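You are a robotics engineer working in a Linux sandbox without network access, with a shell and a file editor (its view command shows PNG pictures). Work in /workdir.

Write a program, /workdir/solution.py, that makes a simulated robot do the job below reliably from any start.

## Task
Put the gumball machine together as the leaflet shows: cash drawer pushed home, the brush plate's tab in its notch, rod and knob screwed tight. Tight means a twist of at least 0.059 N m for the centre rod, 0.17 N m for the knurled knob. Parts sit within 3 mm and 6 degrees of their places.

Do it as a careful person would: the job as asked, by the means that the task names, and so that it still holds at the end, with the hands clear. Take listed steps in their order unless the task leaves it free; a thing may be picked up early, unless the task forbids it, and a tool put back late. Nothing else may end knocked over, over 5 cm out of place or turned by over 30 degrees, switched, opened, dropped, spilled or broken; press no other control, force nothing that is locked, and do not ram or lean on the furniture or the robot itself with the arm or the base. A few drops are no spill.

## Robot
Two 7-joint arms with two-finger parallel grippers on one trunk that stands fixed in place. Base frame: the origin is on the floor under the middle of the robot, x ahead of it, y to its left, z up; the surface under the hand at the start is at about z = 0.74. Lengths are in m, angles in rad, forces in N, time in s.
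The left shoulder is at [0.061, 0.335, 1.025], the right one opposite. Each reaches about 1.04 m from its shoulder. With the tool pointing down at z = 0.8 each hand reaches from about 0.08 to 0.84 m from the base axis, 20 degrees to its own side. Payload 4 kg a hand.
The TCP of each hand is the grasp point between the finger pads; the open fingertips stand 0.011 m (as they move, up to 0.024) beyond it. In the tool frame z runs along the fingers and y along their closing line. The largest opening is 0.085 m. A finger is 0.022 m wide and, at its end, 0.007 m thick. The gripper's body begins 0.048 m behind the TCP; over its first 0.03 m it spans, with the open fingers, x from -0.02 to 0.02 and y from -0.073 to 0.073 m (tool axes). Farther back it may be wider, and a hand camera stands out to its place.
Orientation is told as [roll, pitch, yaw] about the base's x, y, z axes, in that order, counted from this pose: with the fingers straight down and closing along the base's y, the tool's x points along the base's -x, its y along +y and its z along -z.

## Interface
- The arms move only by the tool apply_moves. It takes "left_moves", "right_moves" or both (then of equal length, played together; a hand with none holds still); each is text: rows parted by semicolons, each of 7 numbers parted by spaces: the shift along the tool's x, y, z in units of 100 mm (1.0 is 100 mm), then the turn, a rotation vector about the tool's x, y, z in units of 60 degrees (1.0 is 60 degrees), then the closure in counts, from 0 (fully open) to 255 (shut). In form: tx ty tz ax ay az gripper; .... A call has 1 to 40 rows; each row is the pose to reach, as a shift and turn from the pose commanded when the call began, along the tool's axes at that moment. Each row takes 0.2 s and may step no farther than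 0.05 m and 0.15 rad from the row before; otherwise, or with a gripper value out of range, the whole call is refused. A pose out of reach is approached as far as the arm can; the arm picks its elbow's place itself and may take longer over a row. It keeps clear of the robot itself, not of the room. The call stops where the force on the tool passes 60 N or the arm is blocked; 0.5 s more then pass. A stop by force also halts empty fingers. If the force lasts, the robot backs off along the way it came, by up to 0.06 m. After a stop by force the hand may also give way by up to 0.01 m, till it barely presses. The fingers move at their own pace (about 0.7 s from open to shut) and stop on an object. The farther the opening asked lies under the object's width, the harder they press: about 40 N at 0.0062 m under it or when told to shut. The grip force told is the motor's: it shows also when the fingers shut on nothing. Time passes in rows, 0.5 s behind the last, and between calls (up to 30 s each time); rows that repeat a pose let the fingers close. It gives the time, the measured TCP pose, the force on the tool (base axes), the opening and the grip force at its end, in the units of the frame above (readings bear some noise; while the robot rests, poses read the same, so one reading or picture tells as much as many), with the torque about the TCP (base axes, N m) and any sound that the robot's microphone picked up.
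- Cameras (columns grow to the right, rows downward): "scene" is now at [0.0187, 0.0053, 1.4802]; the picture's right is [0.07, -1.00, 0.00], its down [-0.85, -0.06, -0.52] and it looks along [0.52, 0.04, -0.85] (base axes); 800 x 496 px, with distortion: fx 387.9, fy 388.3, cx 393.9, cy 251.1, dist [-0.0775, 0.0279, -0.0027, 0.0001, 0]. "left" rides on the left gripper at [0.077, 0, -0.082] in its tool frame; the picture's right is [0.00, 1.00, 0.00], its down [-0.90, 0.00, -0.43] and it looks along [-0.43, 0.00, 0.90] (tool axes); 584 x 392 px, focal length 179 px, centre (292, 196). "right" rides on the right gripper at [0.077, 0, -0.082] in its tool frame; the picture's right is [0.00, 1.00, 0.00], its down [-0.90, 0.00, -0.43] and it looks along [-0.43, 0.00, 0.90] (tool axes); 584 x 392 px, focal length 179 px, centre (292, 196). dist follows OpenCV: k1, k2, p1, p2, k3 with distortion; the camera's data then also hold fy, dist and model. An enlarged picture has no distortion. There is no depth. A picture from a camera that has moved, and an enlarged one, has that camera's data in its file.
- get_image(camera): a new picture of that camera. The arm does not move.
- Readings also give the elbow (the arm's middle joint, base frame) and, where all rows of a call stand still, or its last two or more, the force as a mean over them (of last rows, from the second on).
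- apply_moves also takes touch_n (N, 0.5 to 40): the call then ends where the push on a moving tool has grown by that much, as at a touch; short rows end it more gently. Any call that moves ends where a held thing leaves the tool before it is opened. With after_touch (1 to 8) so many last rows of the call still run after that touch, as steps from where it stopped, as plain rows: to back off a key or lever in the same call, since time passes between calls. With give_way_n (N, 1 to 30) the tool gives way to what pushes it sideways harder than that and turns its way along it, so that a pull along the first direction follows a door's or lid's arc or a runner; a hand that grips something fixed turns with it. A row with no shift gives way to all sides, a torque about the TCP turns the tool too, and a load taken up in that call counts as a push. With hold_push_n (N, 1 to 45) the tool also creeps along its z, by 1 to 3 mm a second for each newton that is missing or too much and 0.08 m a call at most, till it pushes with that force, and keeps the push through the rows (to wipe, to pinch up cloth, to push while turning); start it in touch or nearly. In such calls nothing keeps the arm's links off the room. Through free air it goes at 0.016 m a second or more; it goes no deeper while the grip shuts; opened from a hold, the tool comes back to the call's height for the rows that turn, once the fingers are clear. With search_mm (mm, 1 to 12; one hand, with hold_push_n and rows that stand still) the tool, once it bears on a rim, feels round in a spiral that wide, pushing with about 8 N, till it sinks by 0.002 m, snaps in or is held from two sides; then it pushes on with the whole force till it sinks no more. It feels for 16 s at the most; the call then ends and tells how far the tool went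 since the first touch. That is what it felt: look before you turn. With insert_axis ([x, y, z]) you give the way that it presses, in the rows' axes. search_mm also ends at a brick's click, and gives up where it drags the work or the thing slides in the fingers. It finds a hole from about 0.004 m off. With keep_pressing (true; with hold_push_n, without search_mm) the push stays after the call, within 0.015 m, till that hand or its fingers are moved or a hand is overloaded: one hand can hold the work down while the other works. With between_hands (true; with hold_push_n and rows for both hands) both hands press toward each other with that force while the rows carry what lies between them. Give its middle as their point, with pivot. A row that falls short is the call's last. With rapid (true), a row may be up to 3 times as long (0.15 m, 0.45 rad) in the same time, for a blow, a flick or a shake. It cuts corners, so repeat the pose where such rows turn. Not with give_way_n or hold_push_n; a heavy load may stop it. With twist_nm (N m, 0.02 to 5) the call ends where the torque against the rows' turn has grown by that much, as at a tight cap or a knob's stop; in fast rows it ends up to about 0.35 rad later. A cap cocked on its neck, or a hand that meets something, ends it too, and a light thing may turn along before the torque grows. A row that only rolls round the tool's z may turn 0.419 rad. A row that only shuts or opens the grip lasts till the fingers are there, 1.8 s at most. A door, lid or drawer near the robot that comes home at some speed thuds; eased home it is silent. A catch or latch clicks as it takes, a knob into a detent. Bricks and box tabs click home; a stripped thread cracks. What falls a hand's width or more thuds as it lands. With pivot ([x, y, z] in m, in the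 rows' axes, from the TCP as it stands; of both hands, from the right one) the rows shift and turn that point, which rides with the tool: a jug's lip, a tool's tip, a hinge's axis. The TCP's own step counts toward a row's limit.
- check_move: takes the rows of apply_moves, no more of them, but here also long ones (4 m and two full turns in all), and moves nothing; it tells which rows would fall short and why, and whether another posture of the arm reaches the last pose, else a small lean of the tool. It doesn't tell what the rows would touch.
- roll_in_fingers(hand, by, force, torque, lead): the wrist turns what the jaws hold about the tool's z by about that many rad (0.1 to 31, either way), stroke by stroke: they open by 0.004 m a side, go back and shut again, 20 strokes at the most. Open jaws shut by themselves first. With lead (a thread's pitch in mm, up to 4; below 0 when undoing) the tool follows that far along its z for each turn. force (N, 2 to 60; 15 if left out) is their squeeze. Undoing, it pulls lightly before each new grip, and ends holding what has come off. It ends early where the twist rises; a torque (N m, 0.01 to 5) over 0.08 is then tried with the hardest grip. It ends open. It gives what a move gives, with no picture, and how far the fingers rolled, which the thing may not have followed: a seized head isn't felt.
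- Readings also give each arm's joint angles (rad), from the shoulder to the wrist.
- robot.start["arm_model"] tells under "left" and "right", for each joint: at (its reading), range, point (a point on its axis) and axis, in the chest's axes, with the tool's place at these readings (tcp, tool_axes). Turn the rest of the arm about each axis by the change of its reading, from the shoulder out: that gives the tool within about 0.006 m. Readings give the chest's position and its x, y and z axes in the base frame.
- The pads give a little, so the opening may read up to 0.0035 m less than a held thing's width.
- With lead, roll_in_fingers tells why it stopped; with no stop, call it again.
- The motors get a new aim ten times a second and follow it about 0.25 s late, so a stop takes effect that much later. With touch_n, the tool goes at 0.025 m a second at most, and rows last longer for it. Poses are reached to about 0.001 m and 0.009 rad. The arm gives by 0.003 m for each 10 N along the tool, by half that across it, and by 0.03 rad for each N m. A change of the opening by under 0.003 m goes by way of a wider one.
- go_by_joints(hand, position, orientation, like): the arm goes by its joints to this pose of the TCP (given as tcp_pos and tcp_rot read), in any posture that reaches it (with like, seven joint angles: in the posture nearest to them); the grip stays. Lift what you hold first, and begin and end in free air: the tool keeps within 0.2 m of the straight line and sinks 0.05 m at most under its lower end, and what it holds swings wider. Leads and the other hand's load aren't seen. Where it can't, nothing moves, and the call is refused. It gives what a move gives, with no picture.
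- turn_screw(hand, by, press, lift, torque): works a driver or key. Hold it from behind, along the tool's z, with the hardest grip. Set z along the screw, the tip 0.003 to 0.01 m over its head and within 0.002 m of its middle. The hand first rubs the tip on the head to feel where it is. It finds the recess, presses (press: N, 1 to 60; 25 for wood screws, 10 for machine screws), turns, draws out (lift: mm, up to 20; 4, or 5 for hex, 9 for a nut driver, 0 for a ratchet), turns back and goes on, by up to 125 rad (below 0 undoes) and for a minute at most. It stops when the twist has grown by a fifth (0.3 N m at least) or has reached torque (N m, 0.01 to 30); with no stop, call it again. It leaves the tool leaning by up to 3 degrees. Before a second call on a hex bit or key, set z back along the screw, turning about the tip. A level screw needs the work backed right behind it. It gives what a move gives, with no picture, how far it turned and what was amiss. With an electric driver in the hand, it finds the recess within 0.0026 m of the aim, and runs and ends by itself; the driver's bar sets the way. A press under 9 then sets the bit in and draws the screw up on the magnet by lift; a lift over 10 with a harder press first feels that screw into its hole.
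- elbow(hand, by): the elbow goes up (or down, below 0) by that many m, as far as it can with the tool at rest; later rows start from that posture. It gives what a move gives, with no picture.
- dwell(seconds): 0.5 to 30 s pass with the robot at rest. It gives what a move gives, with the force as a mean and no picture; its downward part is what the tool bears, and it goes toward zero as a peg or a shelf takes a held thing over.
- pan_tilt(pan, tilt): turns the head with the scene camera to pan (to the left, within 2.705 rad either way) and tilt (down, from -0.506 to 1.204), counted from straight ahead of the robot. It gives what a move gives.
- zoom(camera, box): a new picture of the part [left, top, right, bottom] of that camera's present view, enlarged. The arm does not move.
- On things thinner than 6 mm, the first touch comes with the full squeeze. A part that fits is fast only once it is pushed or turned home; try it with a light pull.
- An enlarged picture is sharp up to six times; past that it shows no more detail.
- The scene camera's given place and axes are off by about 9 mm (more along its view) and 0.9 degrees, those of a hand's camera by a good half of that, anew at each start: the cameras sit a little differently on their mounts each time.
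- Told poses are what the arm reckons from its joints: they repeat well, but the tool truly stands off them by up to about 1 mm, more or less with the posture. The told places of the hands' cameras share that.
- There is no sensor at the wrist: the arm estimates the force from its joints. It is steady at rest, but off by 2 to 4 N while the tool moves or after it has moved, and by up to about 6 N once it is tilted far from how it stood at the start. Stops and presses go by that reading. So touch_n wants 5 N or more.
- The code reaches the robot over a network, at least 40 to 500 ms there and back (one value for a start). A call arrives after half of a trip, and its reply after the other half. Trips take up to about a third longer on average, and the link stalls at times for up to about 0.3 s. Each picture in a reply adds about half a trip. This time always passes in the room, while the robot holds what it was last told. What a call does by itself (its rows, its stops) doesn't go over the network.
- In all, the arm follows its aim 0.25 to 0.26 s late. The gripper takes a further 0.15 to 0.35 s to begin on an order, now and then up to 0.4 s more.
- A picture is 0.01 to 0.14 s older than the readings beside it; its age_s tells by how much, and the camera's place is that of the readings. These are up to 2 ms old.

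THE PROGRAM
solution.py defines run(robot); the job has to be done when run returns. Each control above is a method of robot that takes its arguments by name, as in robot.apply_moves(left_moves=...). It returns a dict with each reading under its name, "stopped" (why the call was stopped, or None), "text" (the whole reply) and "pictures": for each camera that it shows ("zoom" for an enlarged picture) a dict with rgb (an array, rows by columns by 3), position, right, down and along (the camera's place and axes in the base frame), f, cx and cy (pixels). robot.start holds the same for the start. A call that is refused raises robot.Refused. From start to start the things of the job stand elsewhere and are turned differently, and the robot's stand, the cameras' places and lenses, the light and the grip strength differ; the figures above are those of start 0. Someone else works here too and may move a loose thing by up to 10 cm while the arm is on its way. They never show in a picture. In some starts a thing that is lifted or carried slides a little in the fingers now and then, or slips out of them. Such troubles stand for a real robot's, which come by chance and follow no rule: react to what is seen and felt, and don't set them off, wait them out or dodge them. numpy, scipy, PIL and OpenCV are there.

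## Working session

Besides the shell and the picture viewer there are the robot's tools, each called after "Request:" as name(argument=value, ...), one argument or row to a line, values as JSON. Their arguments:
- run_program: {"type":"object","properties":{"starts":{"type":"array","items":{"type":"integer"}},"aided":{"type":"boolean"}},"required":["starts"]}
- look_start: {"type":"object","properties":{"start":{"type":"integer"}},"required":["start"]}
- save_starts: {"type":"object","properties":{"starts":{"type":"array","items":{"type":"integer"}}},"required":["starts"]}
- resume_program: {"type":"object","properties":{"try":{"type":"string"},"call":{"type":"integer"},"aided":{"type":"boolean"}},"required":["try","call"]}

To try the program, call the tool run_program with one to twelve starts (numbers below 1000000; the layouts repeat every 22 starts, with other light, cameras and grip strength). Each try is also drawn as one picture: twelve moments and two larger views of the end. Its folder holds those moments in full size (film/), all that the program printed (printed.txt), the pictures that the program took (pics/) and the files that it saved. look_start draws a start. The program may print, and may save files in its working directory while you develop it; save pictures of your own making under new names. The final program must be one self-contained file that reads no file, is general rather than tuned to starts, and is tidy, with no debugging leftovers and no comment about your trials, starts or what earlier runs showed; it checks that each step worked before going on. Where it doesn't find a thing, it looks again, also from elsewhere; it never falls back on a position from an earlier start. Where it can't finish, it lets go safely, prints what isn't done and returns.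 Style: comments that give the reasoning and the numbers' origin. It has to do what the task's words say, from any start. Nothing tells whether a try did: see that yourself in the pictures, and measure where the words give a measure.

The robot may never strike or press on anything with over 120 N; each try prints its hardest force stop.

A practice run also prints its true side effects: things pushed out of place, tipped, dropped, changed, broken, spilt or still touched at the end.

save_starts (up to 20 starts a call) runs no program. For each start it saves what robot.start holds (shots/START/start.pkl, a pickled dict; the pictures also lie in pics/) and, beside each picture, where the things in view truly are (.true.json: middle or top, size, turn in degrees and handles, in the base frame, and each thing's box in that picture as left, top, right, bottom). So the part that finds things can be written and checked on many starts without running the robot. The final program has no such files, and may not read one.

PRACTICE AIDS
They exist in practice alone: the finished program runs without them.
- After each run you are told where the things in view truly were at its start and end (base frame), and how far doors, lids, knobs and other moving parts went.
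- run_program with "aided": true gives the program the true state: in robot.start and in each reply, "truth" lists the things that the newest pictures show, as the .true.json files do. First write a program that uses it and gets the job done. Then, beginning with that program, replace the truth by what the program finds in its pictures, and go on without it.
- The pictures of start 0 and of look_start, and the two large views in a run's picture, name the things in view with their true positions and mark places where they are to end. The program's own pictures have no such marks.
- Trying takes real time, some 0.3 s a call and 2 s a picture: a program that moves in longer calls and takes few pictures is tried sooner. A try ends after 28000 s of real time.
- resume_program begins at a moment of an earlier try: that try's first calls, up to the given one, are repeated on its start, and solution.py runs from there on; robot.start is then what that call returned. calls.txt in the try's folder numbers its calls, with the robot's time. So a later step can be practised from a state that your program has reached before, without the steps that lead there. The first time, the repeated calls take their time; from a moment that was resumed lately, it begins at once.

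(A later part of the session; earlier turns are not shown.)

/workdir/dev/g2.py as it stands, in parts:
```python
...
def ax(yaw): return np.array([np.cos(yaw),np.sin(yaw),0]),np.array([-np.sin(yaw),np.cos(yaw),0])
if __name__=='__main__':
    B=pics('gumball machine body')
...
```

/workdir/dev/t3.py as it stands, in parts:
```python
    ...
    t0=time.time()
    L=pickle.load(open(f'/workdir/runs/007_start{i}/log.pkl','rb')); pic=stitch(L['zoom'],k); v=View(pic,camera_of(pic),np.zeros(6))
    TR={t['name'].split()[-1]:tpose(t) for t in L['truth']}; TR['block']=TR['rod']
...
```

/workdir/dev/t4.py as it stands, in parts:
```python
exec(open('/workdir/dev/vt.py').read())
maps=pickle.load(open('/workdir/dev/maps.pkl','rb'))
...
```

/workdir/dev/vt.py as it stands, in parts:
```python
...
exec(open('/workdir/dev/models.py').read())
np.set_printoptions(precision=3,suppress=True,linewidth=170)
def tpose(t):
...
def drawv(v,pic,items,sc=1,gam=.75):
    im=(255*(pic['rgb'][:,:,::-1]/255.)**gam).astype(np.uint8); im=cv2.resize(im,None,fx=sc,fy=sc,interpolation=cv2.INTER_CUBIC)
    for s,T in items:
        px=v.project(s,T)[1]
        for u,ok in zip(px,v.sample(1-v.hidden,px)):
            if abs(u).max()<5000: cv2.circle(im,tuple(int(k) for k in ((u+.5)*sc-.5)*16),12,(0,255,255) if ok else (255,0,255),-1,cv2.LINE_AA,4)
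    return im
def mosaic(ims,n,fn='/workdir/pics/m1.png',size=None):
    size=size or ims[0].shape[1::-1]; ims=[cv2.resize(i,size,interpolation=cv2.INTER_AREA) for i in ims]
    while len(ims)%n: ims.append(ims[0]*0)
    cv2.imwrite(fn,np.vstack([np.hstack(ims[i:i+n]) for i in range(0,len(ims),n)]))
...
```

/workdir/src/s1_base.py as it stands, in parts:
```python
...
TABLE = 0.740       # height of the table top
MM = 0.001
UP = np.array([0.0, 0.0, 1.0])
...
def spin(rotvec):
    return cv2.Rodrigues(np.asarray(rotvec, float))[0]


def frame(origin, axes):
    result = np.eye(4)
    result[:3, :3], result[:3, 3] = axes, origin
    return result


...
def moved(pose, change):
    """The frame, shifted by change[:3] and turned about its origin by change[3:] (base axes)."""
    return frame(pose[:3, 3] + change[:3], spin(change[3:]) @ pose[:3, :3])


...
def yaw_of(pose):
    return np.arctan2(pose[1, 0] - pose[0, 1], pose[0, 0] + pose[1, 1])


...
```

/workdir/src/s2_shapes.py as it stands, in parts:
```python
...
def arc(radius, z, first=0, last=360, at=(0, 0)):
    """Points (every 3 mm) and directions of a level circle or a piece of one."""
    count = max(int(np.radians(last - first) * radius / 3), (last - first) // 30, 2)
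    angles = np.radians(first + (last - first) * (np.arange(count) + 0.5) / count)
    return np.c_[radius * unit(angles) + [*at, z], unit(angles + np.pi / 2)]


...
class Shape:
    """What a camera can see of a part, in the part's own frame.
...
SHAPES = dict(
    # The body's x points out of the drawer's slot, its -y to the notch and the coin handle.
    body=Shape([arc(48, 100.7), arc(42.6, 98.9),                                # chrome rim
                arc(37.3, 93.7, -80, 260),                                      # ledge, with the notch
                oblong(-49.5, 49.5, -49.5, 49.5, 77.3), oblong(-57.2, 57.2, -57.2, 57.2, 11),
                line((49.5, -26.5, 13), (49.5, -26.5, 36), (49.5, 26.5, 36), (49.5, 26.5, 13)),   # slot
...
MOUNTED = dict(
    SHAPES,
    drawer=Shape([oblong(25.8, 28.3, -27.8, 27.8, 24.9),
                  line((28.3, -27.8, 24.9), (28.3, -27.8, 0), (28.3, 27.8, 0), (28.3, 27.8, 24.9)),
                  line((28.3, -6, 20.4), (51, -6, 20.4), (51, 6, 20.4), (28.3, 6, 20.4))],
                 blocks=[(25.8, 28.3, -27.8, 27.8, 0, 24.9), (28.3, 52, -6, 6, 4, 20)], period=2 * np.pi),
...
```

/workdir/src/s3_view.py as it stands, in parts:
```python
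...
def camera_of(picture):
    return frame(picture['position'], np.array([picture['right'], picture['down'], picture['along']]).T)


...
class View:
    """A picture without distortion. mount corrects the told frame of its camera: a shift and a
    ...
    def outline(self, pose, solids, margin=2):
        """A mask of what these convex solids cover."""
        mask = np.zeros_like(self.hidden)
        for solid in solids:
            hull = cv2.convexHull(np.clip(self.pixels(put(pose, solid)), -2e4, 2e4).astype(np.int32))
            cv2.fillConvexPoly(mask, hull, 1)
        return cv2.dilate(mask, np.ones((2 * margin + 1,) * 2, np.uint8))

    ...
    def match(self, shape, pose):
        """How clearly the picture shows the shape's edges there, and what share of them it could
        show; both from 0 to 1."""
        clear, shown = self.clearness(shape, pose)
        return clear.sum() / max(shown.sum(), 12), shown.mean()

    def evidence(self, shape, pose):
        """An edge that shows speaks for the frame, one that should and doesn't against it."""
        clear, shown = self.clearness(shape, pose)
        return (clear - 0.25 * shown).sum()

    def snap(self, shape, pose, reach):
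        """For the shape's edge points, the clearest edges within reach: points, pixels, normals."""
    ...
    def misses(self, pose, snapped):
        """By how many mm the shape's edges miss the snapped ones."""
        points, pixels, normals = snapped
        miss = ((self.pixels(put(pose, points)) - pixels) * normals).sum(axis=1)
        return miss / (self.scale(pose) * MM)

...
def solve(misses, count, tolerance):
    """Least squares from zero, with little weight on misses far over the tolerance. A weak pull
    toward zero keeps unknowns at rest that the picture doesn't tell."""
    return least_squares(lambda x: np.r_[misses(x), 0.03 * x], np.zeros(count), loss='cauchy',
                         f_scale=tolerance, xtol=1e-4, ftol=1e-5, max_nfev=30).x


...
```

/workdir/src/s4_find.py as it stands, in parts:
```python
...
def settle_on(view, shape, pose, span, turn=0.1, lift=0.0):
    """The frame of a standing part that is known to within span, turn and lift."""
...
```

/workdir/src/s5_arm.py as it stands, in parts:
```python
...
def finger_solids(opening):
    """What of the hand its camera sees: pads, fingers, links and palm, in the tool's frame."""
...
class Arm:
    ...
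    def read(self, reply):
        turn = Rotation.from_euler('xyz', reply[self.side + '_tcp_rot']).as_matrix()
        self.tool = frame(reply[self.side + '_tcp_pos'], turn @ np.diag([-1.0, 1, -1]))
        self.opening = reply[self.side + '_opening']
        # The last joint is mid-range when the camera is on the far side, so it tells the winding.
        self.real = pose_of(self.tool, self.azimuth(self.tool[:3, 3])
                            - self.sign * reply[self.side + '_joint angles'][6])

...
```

View /workdir/runs/019_start9/film.png

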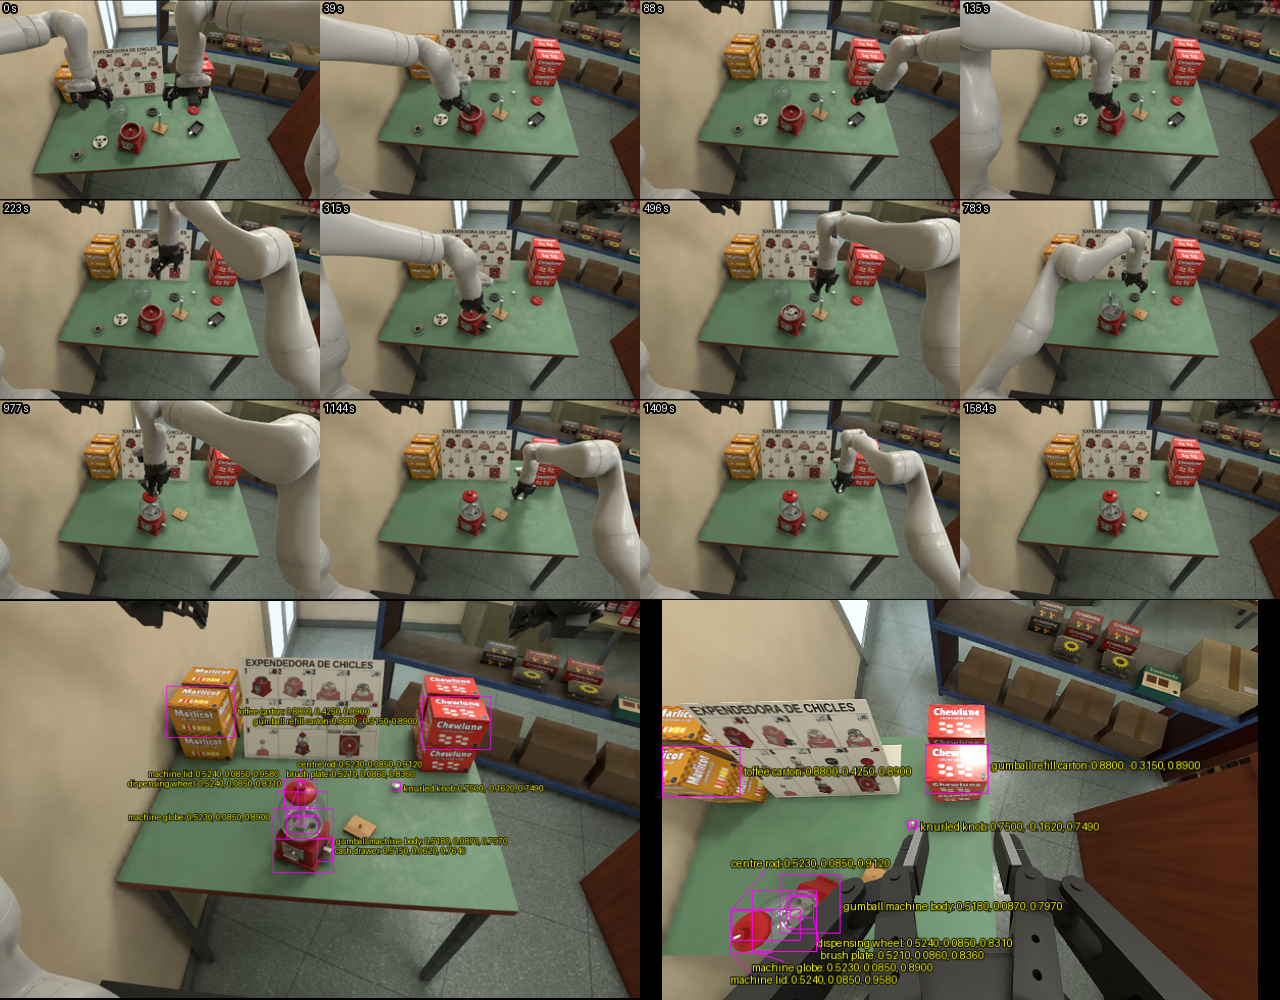

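```bash
cd /workdir; ls -l --time-style=full-iso runs/007_start*/printed.txt | awk '{print $7,$9}'; sed -n 172,178p runs/019_start9/calls.txt | cut -c1-200; cat > dev/lv.py <<'EOF'
import pickle,sys,time,glob,json
for f in sorted(glob.glob('/workdir/src/s?_*.py')): exec(open(f).read())
exec(open('/workdir/dev/vt.py').read().split("np.set_printoptions")[1].join(["np.set_printoptions",""]))
def load(run):
    d=glob.glob('/workdir/runs/%s*'%run)[0]; L=pickle.load(open(d+'/log.pkl','rb'))
    for e in L: e['dir']=d
    return {e['n']:e for e in L}
def view_of(e,mount=None):
    pic=dict(e['pic']); pic['rgb']=cv2.imread('%s/pics/%03d_zoom.png'%(e['dir'],e['n']))[:,:,::-1].copy()
    if 'told' in e:
        v=View(pic,e['told'],e['mount'] if mount is None else mount); v.hidden=v.fingers=v.outline(e['tool'],finger_solids(e['opening']))
    else: v=View(pic,camera_of(pic),np.zeros(6) if mount is None else mount)
    return v,pic
def truths(e): return {t['name'].split()[-1]:t for t in e['truth'] or []}
if __name__=='__main__' and sys.argv[0].endswith('lv.py'):
    L=load(sys.argv[1]); ims=[]
    for n in map(int,sys.argv[3:]):
        e=L[n]; v,pic=view_of(e)
        im=drawv(v,pic,[((MOUNTED if m else SHAPES)[nm],T) for nm,m,T in e.get('fits',[])]); cv2.putText(im,'%d %s'%(n,e.get('why','')),(5,15),0,.5,(255,255,255)); ims.append(im)
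    mosaic(ims,int(sys.argv[2]),size=(584,392))
EOF
ls runs/019_start9/pics | head -20 | tr '\n' ' '; python3 dev/lv.py 019 3 10 38 48 113 115 331 352 355 346 2>&1 | tail -1;  python3 dev/lv.py 019 3 10 38 48 113 115 331 352 355 343
```

```text
13:14:41.279946799 runs/007_start0/printed.txt
13:14:08.602207479 runs/007_start1/printed.txt
13:14:41.190208670 runs/007_start10/printed.txt
13:13:38.403931097 runs/007_start11/printed.txt
13:14:38.071092001 runs/007_start2/printed.txt
13:14:37.906208550 runs/007_start3/printed.txt
13:14:07.242207430 runs/007_start4/printed.txt
13:14:08.152712684 runs/007_start5/printed.txt
13:14:10.295437216 runs/007_start6/printed.txt
13:13:35.114206255 runs/007_start7/printed.txt
13:13:32.347913028 runs/007_start8/printed.txt
13:13:35.622206274 runs/007_start9/printed.txt
172 405.2 s apply_moves
173 406.5 s apply_moves
174 407.7 s apply_moves
175 409.7 s apply_moves
176 411.7 s apply_moves
177 413.1 s apply_moves
178 415.0 s apply_moves
000_left.json 000_left.png 000_right.json 000_right.png 000_scene.json 000_scene.png 008_scene.json 008_scene.png 009_zoom.json 009_zoom.png 013_zoom.json 013_zoom.png 017_zoom.json 017_zoom.png 021_zoom.json 021_zoom.png 025_zoom.json 025_zoom.png 029_zoom.json 029_zoom.png TypeError: 'NoneType' object is not subscriptable[ WARN:0@0.290] global loadsave.cpp:275 findDecoder imread_('/workdir/runs/019_start9/pics/010_zoom.png'): can't open/read file: check file path/integrity
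Traceback (most recent call last):
  File "/workdir/dev/lv.py", line 18, in <module>
    e=L[n]; v,pic=view_of(e)
                  ~~~~~~~^^^
  File "/workdir/dev/lv.py", line 9, in view_of
    pic=dict(e['pic']); pic['rgb']=cv2.imread('%s/pics/%03d_zoom.png'%(e['dir'],e['n']))[:,:,::-1].copy()
                                   ~~~~~~~~~~~~~~~~~~~~~~~~~~~~~~~~~~~~~~~~~~~~~~~~~~~~~^^^^^^^^^^
TypeError: 'NoneType' object is not subscriptable
```

View /workdir/pics/m1.png

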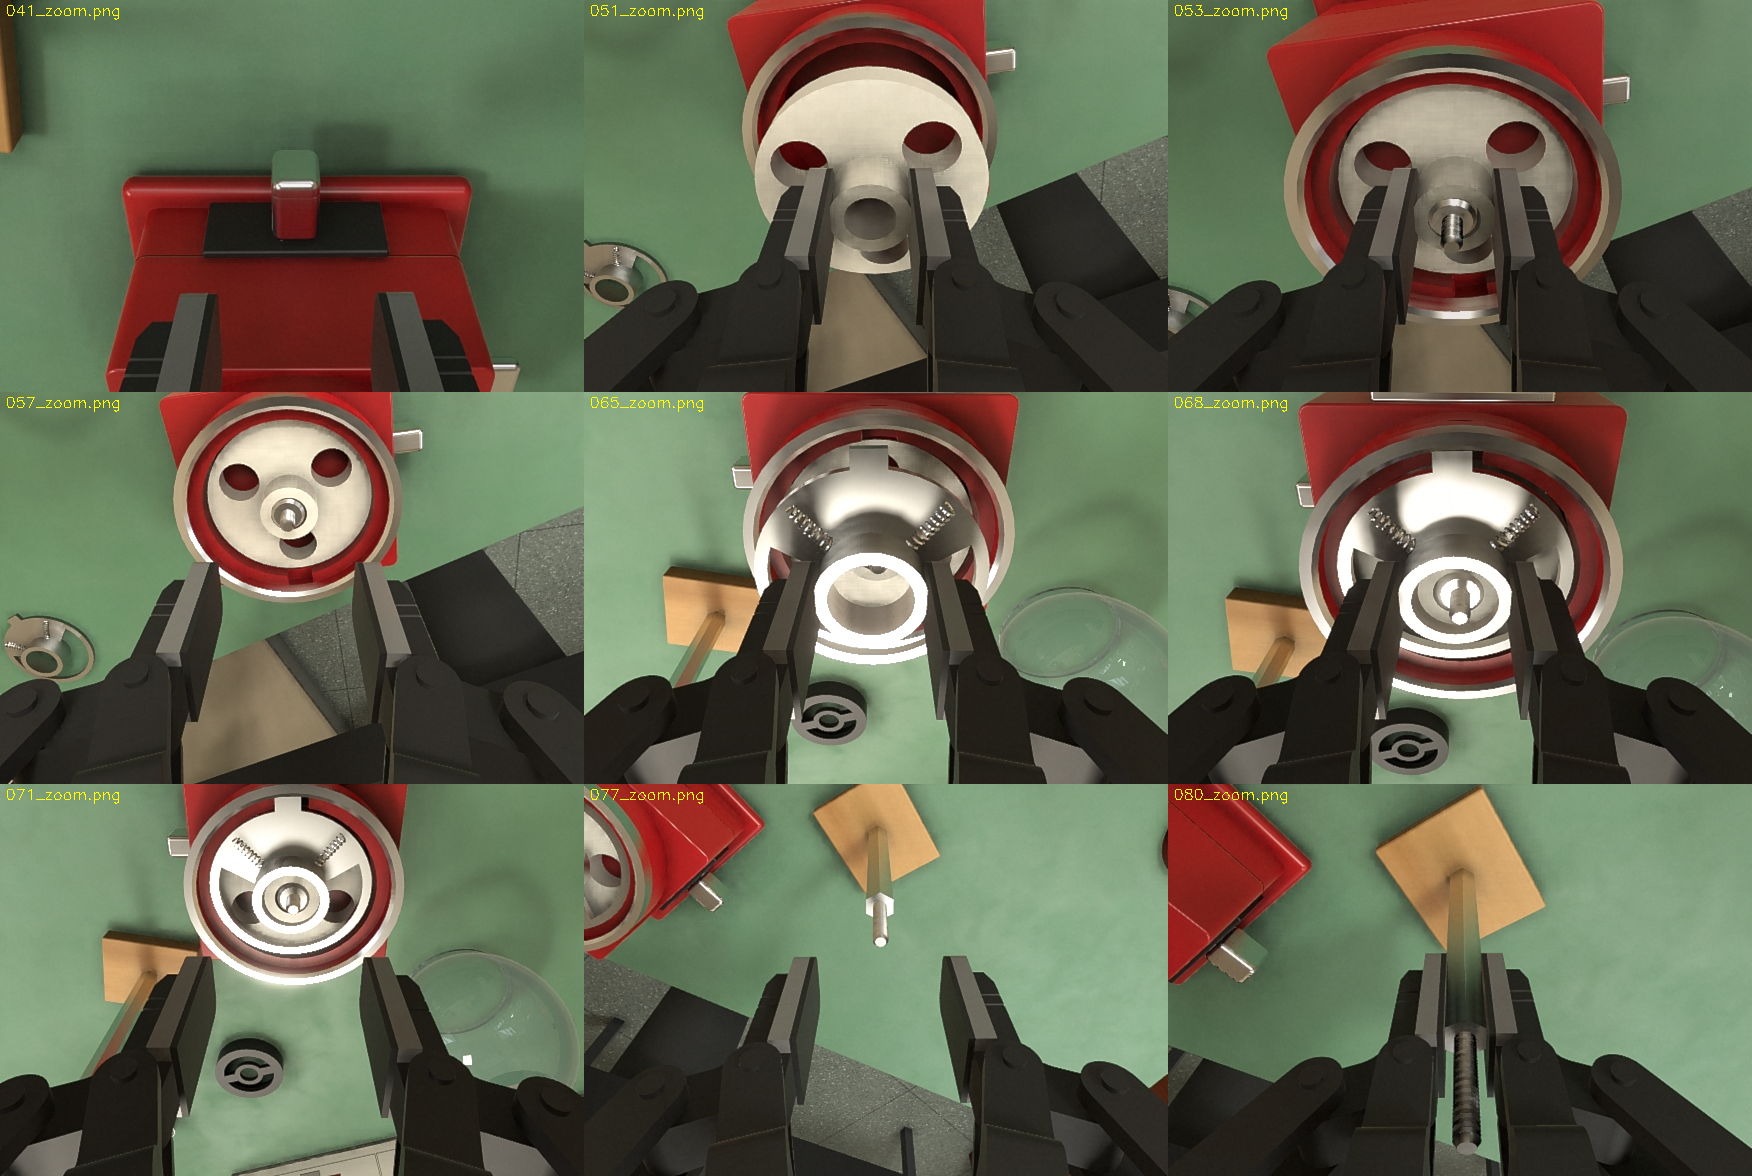

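```bash
cd /workdir; head -14 runs/019_start9/calls.txt; ls runs/019_start9/pics/*.png | wc -l; python3 - <<'EOF'
s=open('/workdir/dev/lv.py').read()
s=s.replace("    for e in L: e['dir']=d\n","    for e,f in zip(L,sorted(glob.glob(d+'/pics/*_zoom.png'),key=lambda f:int(f.split('/')[-1].split('_')[0]))): e['file']=f\n").replace("'%s/pics/%03d_zoom.png'%(e['dir'],e['n'])","e['file']")
open('/workdir/dev/lv.py','w').write(s)
EOF
python3 dev/lv.py 019 3 10 38 48 113 115 331 352 355 343
```

```text
1 5.1 s apply_moves
2 7.9 s apply_moves
3 13.1 s apply_moves
4 15.9 s apply_moves
5 17.4 s pan_tilt
6 17.7 s get_image
7 18.2 s zoom
8 28.4 s apply_moves
9 29.7 s dwell
10 30.1 s zoom
11 33.6 s apply_moves
12 35.0 s dwell
13 35.3 s zoom
14 39.1 s apply_moves
134
```

View /workdir/pics/m1.png

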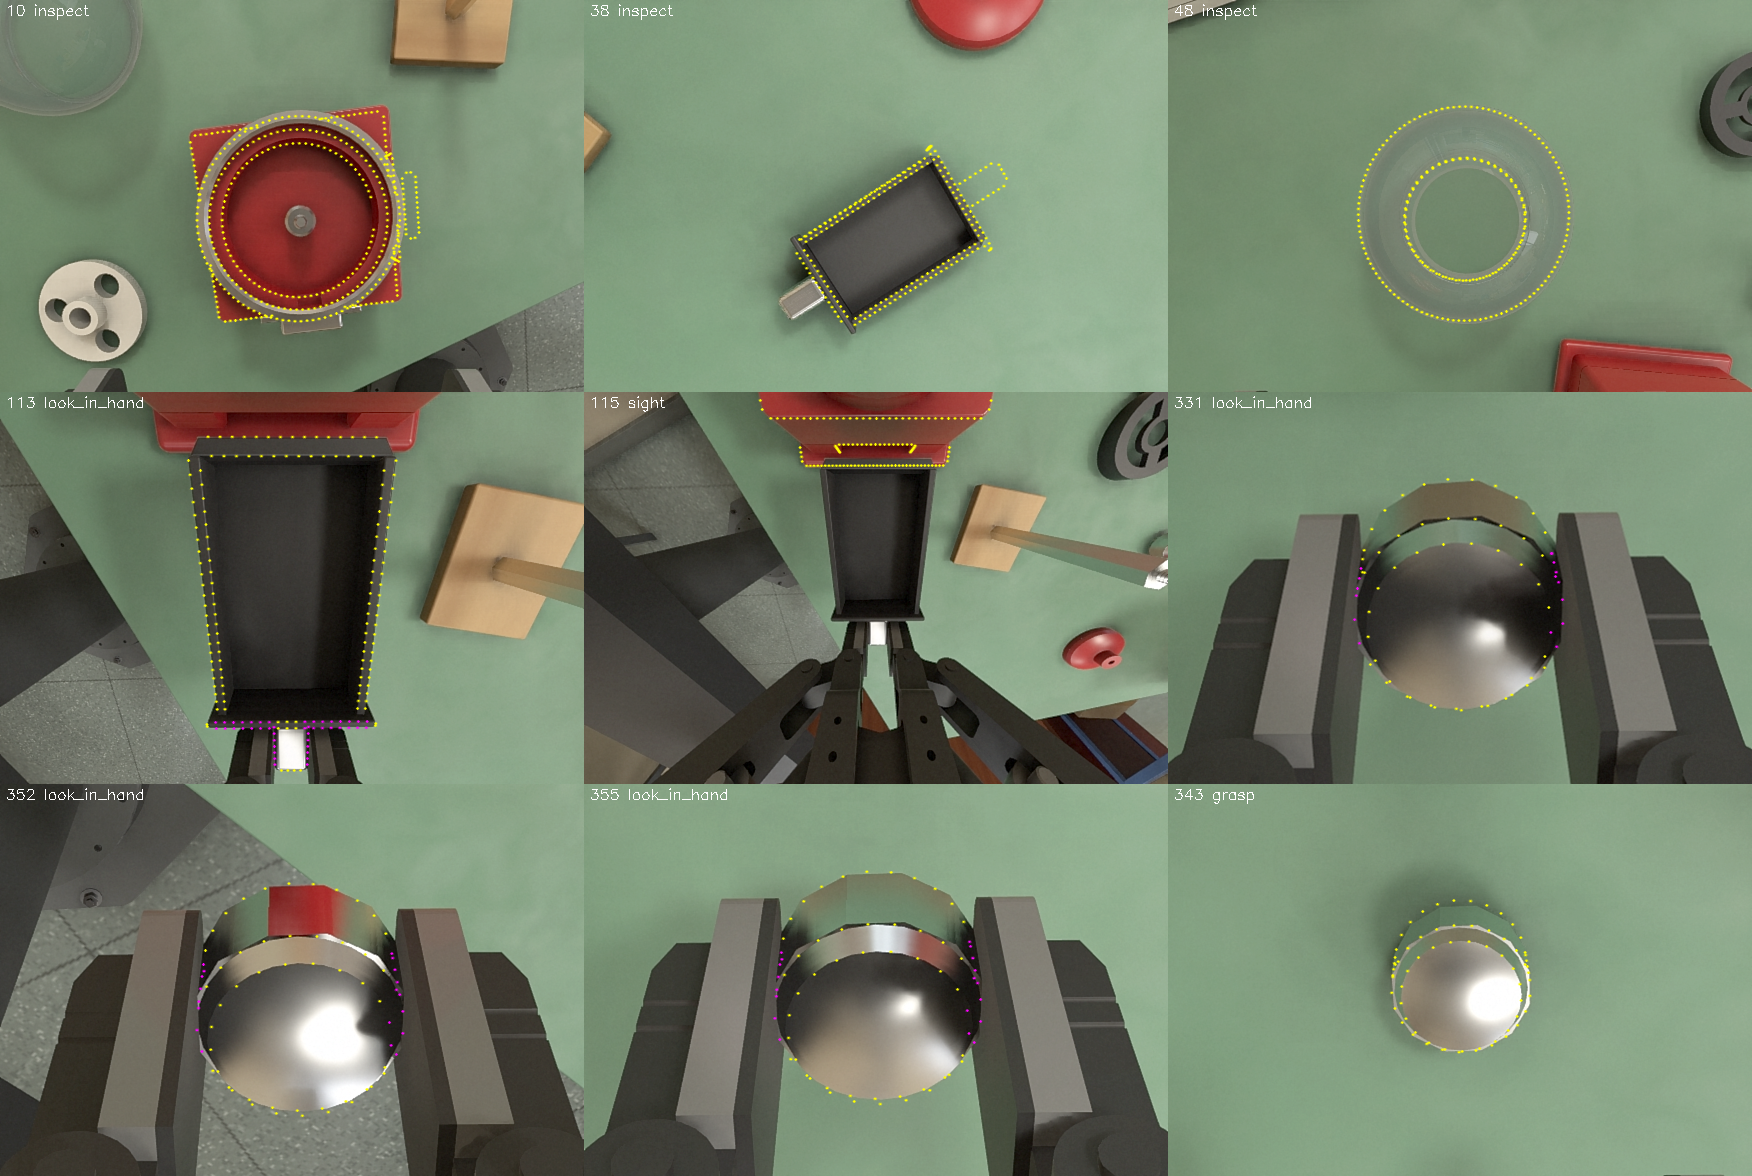

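```bash
cd /workdir; cat > dev/t5.py <<'EOF'
exec(open('/workdir/dev/lv.py').read().split("if __name__")[0])
L=load('019'); ns=sorted(L)
pairs=[]
for a,b in zip(ns,ns[1:]):
    if L[a].get('why')=='grasp' and L[b].get('load')=='knob': pairs.append((a,b))
print(pairs)
def mk(p):
    R,z0,z1,rc,z2=p
    return Shape([arc(R,z0),arc(R,z1),arc(rc,z2)],walls=[(R,z0,z1)],tubes=[(0,R,0,z1),(0,rc,z1,z2)])
V={n:view_of(L[n])[0] for ab in pairs for n in ab}
P=np.array([12.25,0,12.5,11.6,16.0])
def poses(i,d):
    a,b=pairs[i]; T=L[a]['fits'][-1][2]; H=L[b]['tool']@L[b]['held']@np.linalg.inv(T)
    T2=moved(T,np.r_[d[:2]*MM,0,0,0,0]); return T2,moved(H@T2,np.r_[L[b]['tool'][:3,1]*d[2]*MM,0,0,0])
D=np.zeros((len(pairs),3))
for reach in (2,1.5,1,.6,.6):
    S=mk(P); sn=[[V[n].snap(S,T,reach*MM) for n,T in zip(pairs[i],poses(i,D[i]))] for i in range(len(pairs))]
    def remap(pts,p):
        q=pts/MM; r=np.hypot(q[:,0],q[:,1]); o=q.copy()
        cap=abs(r-P[3])<.01; o[:,:2]*=(np.where(cap,p[3],p[0])/r)[:,None]
        o[:,2]=np.where(cap,p[4],p[1]+(q[:,2]-P[1])/(P[2]-P[1])*(p[2]-p[1])); return o*MM
    def res(x):
        out=[]
        for i in range(len(pairs)):
            for n,T,s in zip(pairs[i],poses(i,D[i]+x[5+3*i:8+3*i]),sn[i]): out.append(V[n].misses(T,(remap(s[0],P+x[:5]),*s[1:])))
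        return np.concatenate(out)
    x=solve(res,5+3*len(pairs),reach/3); print(np.median(abs(res(x))),end=' '); P=P+x[:5]; D=D+x[5:].reshape(-1,3); print(P)
print(D.T)
S=mk(P); ims=[]
for i in (0,1,2):
    for n,T in zip(pairs[i],poses(i,D[i])): ims.append(drawv(V[n],view_of(L[n])[1],[(S,T)])); print(n,V[n].match(S,T))
mosaic(ims,2)
EOF
python3 dev/t5.py
```

```text
[(322, 331), (343, 352), (367, 376), (394, 403), (421, 430), (445, 454), (469, 478), (493, 502), (517, 526), (541, 550), (565, 574), (589, 598), (613, 622), (637, 646), (661, 670)]
0.19277367320480987 [12.128  3.171 13.736 11.94  14.663]
0.16439057539493795 [12.197  4.3   14.544 12.081 14.783]
0.13318206262785856 [12.201  4.557 14.777 12.131 14.903]
0.12175790107612934 [12.198  4.748 14.938 12.177 14.99 ]
0.11664776557096804 [12.198  4.781 14.97  12.187 14.972]
[[ 0.339  0.374  0.355  0.376  0.408  0.41   0.347  0.282  0.42   0.39   0.476  0.374  0.384  0.4    0.468]
 [ 0.114  0.13   0.106  0.123  0.113  0.114  0.102  0.083  0.133  0.105  0.117  0.114  0.123  0.106  0.148]
 [-0.089  0.519  0.211 -0.198  0.211  0.629 -0.142  0.165  0.238 -0.355  0.261  0.355  0.481  0.301  0.023]]
322 (np.float64(0.5946803176751186), np.float64(1.0))
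331 (np.float64(0.44037671231220643), np.float64(0.6666666666666666))
343 (np.float64(0.6474819520076305), np.float64(1.0))
352 (np.float64(0.447133117532551), np.float64(0.5942028985507246))
367 (np.float64(0.6737536667326791), np.float64(1.0))
376 (np.float64(0.5041175869198489), np.float64(0.5652173913043478))
```

View /workdir/pics/m1.png

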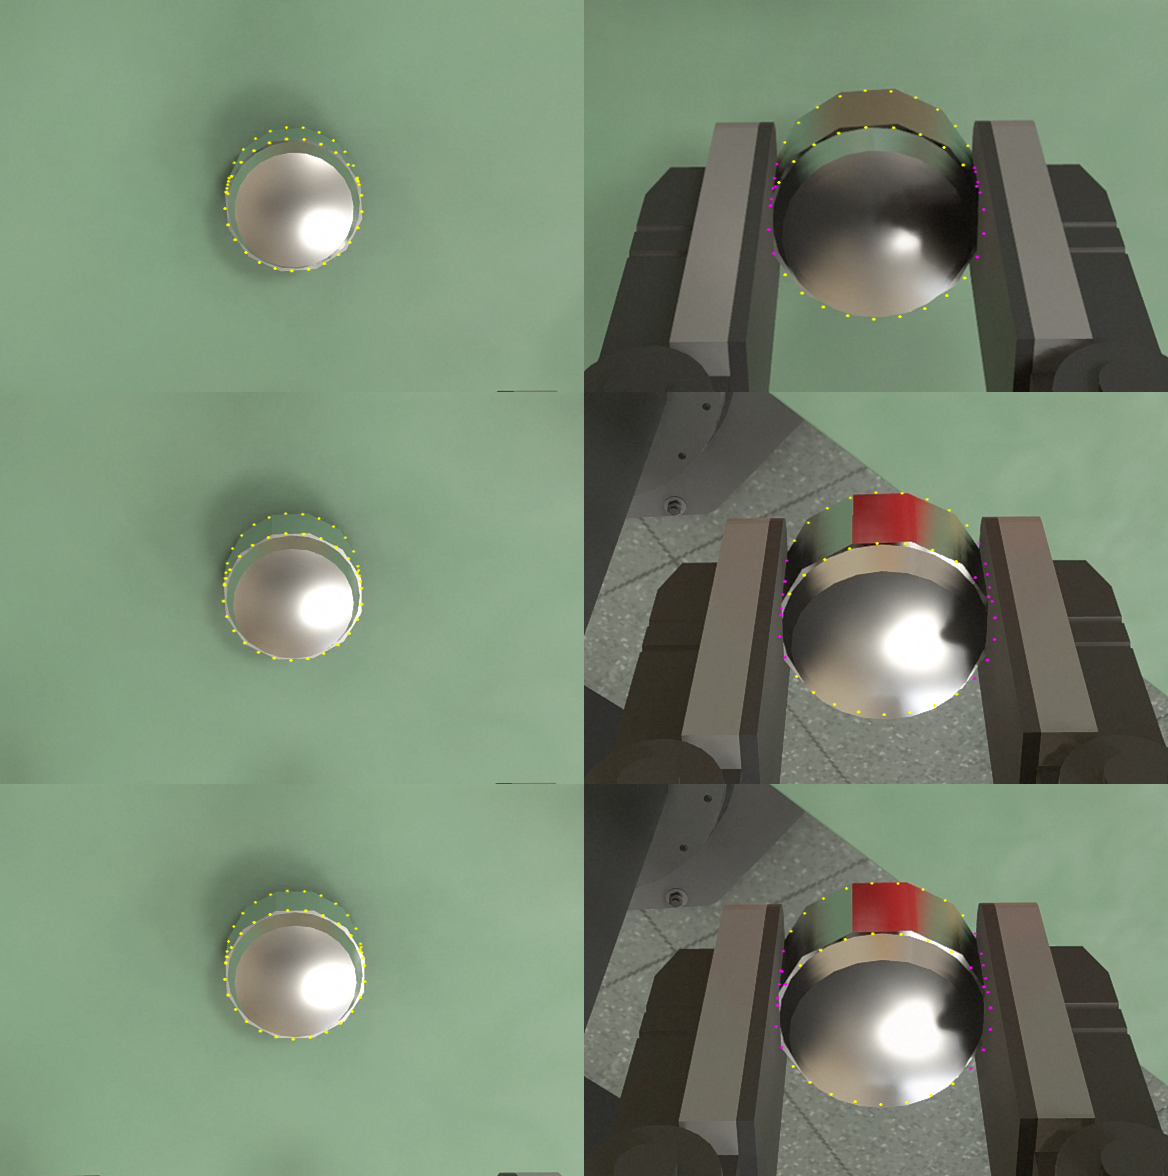

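```bash
cd /workdir; sed -i 's/P=np.array(\[12.25,0,12.5,11.6,16.0\])/P=np.array([12.2,4.6,14.6,10.6,17.4])/; s/for reach in (2,1.5,1,.6,.6)/for reach in (1,.8,.6,.5,.5)/' dev/t5.py; python3 dev/t5.py; cat > dev/t6.py <<'EOF'
exec(open('/workdir/dev/lv.py').read().split("if __name__")[0])
L=load('019')
for n,name in ((10,'body'),(25,'body'),(38,'drawer'),(48,'globe'),(52,'knob'),(28,'block')):
    e=L[n]; v,pic=view_of(e); S=SHAPES[name]; T=e['fits'][0][2]; t0=time.time()
    T=settle_on(v,S,T,0.004,lift=0.012)
    count,mid=S.twins; about=frame([mid*MM,0,0],np.eye(3)); out=[]
    for i in range(count):
        tw=T@about@frame([0,0,0],spin(UP*2*np.pi*i/count))@np.linalg.inv(about); tw=settle_on(v,S,tw,0.004,0.05,lift=0.001)
        out.append('y%.0f z%.1f m%.2f e%.0f'%(np.degrees(yaw_of(tw)),(tw[2,3]-TABLE)*1000,v.match(S,tw)[0],v.evidence(S,tw)))
    print(n,name,out,'%.1fs'%(time.time()-t0))
EOF
python3 dev/t6.py
```

```text
[(322, 331), (343, 352), (367, 376), (394, 403), (421, 430), (445, 454), (469, 478), (493, 502), (517, 526), (541, 550), (565, 574), (589, 598), (613, 622), (637, 646), (661, 670)]
0.1201615470327914 [12.237  3.933 14.175 10.535 16.964]
0.10945192758650804 [12.269  3.997 14.129 10.497 16.866]
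0.09262336099003982 [12.275  4.106 14.151 10.468 16.882]
0.08256159426093367 [12.283  4.111 14.097 10.458 16.854]
0.08097124899087395 [12.284  4.111 14.084 10.456 16.851]
[[ 0.091 -0.064 -0.033 -0.046  0.019  0.013 -0.072 -0.506  0.028  0.037  0.118 -0.021  0.038  0.005  0.047]
 [ 0.005 -0.01  -0.015  0.003 -0.001  0.005 -0.007 -0.022  0.027 -0.005  0.    -0.     0.    -0.006  0.01 ]
 [-0.175  0.143  0.051 -0.417 -0.005  0.408 -0.352  0.226  0.261 -0.148  0.412  0.112  0.354  0.127 -0.189]]
322 (np.float64(0.6569057356314124), np.float64(1.0))
331 (np.float64(0.5593363500131987), np.float64(0.7230769230769231))
343 (np.float64(0.6946482561214883), np.float64(1.0))
352 (np.float64(0.43215192090095367), np.float64(0.676923076923077))
367 (np.float64(0.7108464198754828), np.float64(1.0))
376 (np.float64(0.5099917319971133), np.float64(0.6615384615384615))
10 body ['y-20 z5.5 m0.73 e192', 'y70 z5.5 m0.72 e192', 'y160 z5.5 m0.72 e191', 'y-110 z5.5 m0.76 e200'] 0.4s
25 body ['y-110 z6.1 m0.73 e210', 'y-20 z6.1 m0.75 e208', 'y70 z6.0 m0.71 e204', 'y160 z5.9 m0.72 e225'] 0.4s
38 drawer ['y-47 z-1.7 m0.58 e71', 'y133 z-1.8 m0.79 e118'] 0.2s
48 globe ['y0 z5.9 m0.62 e83'] 0.1s
52 knob ['y0 z-1.6 m0.71 e30'] 0.1s
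28 block ['y60 z5.0 m0.98 e63'] 0.1s
```

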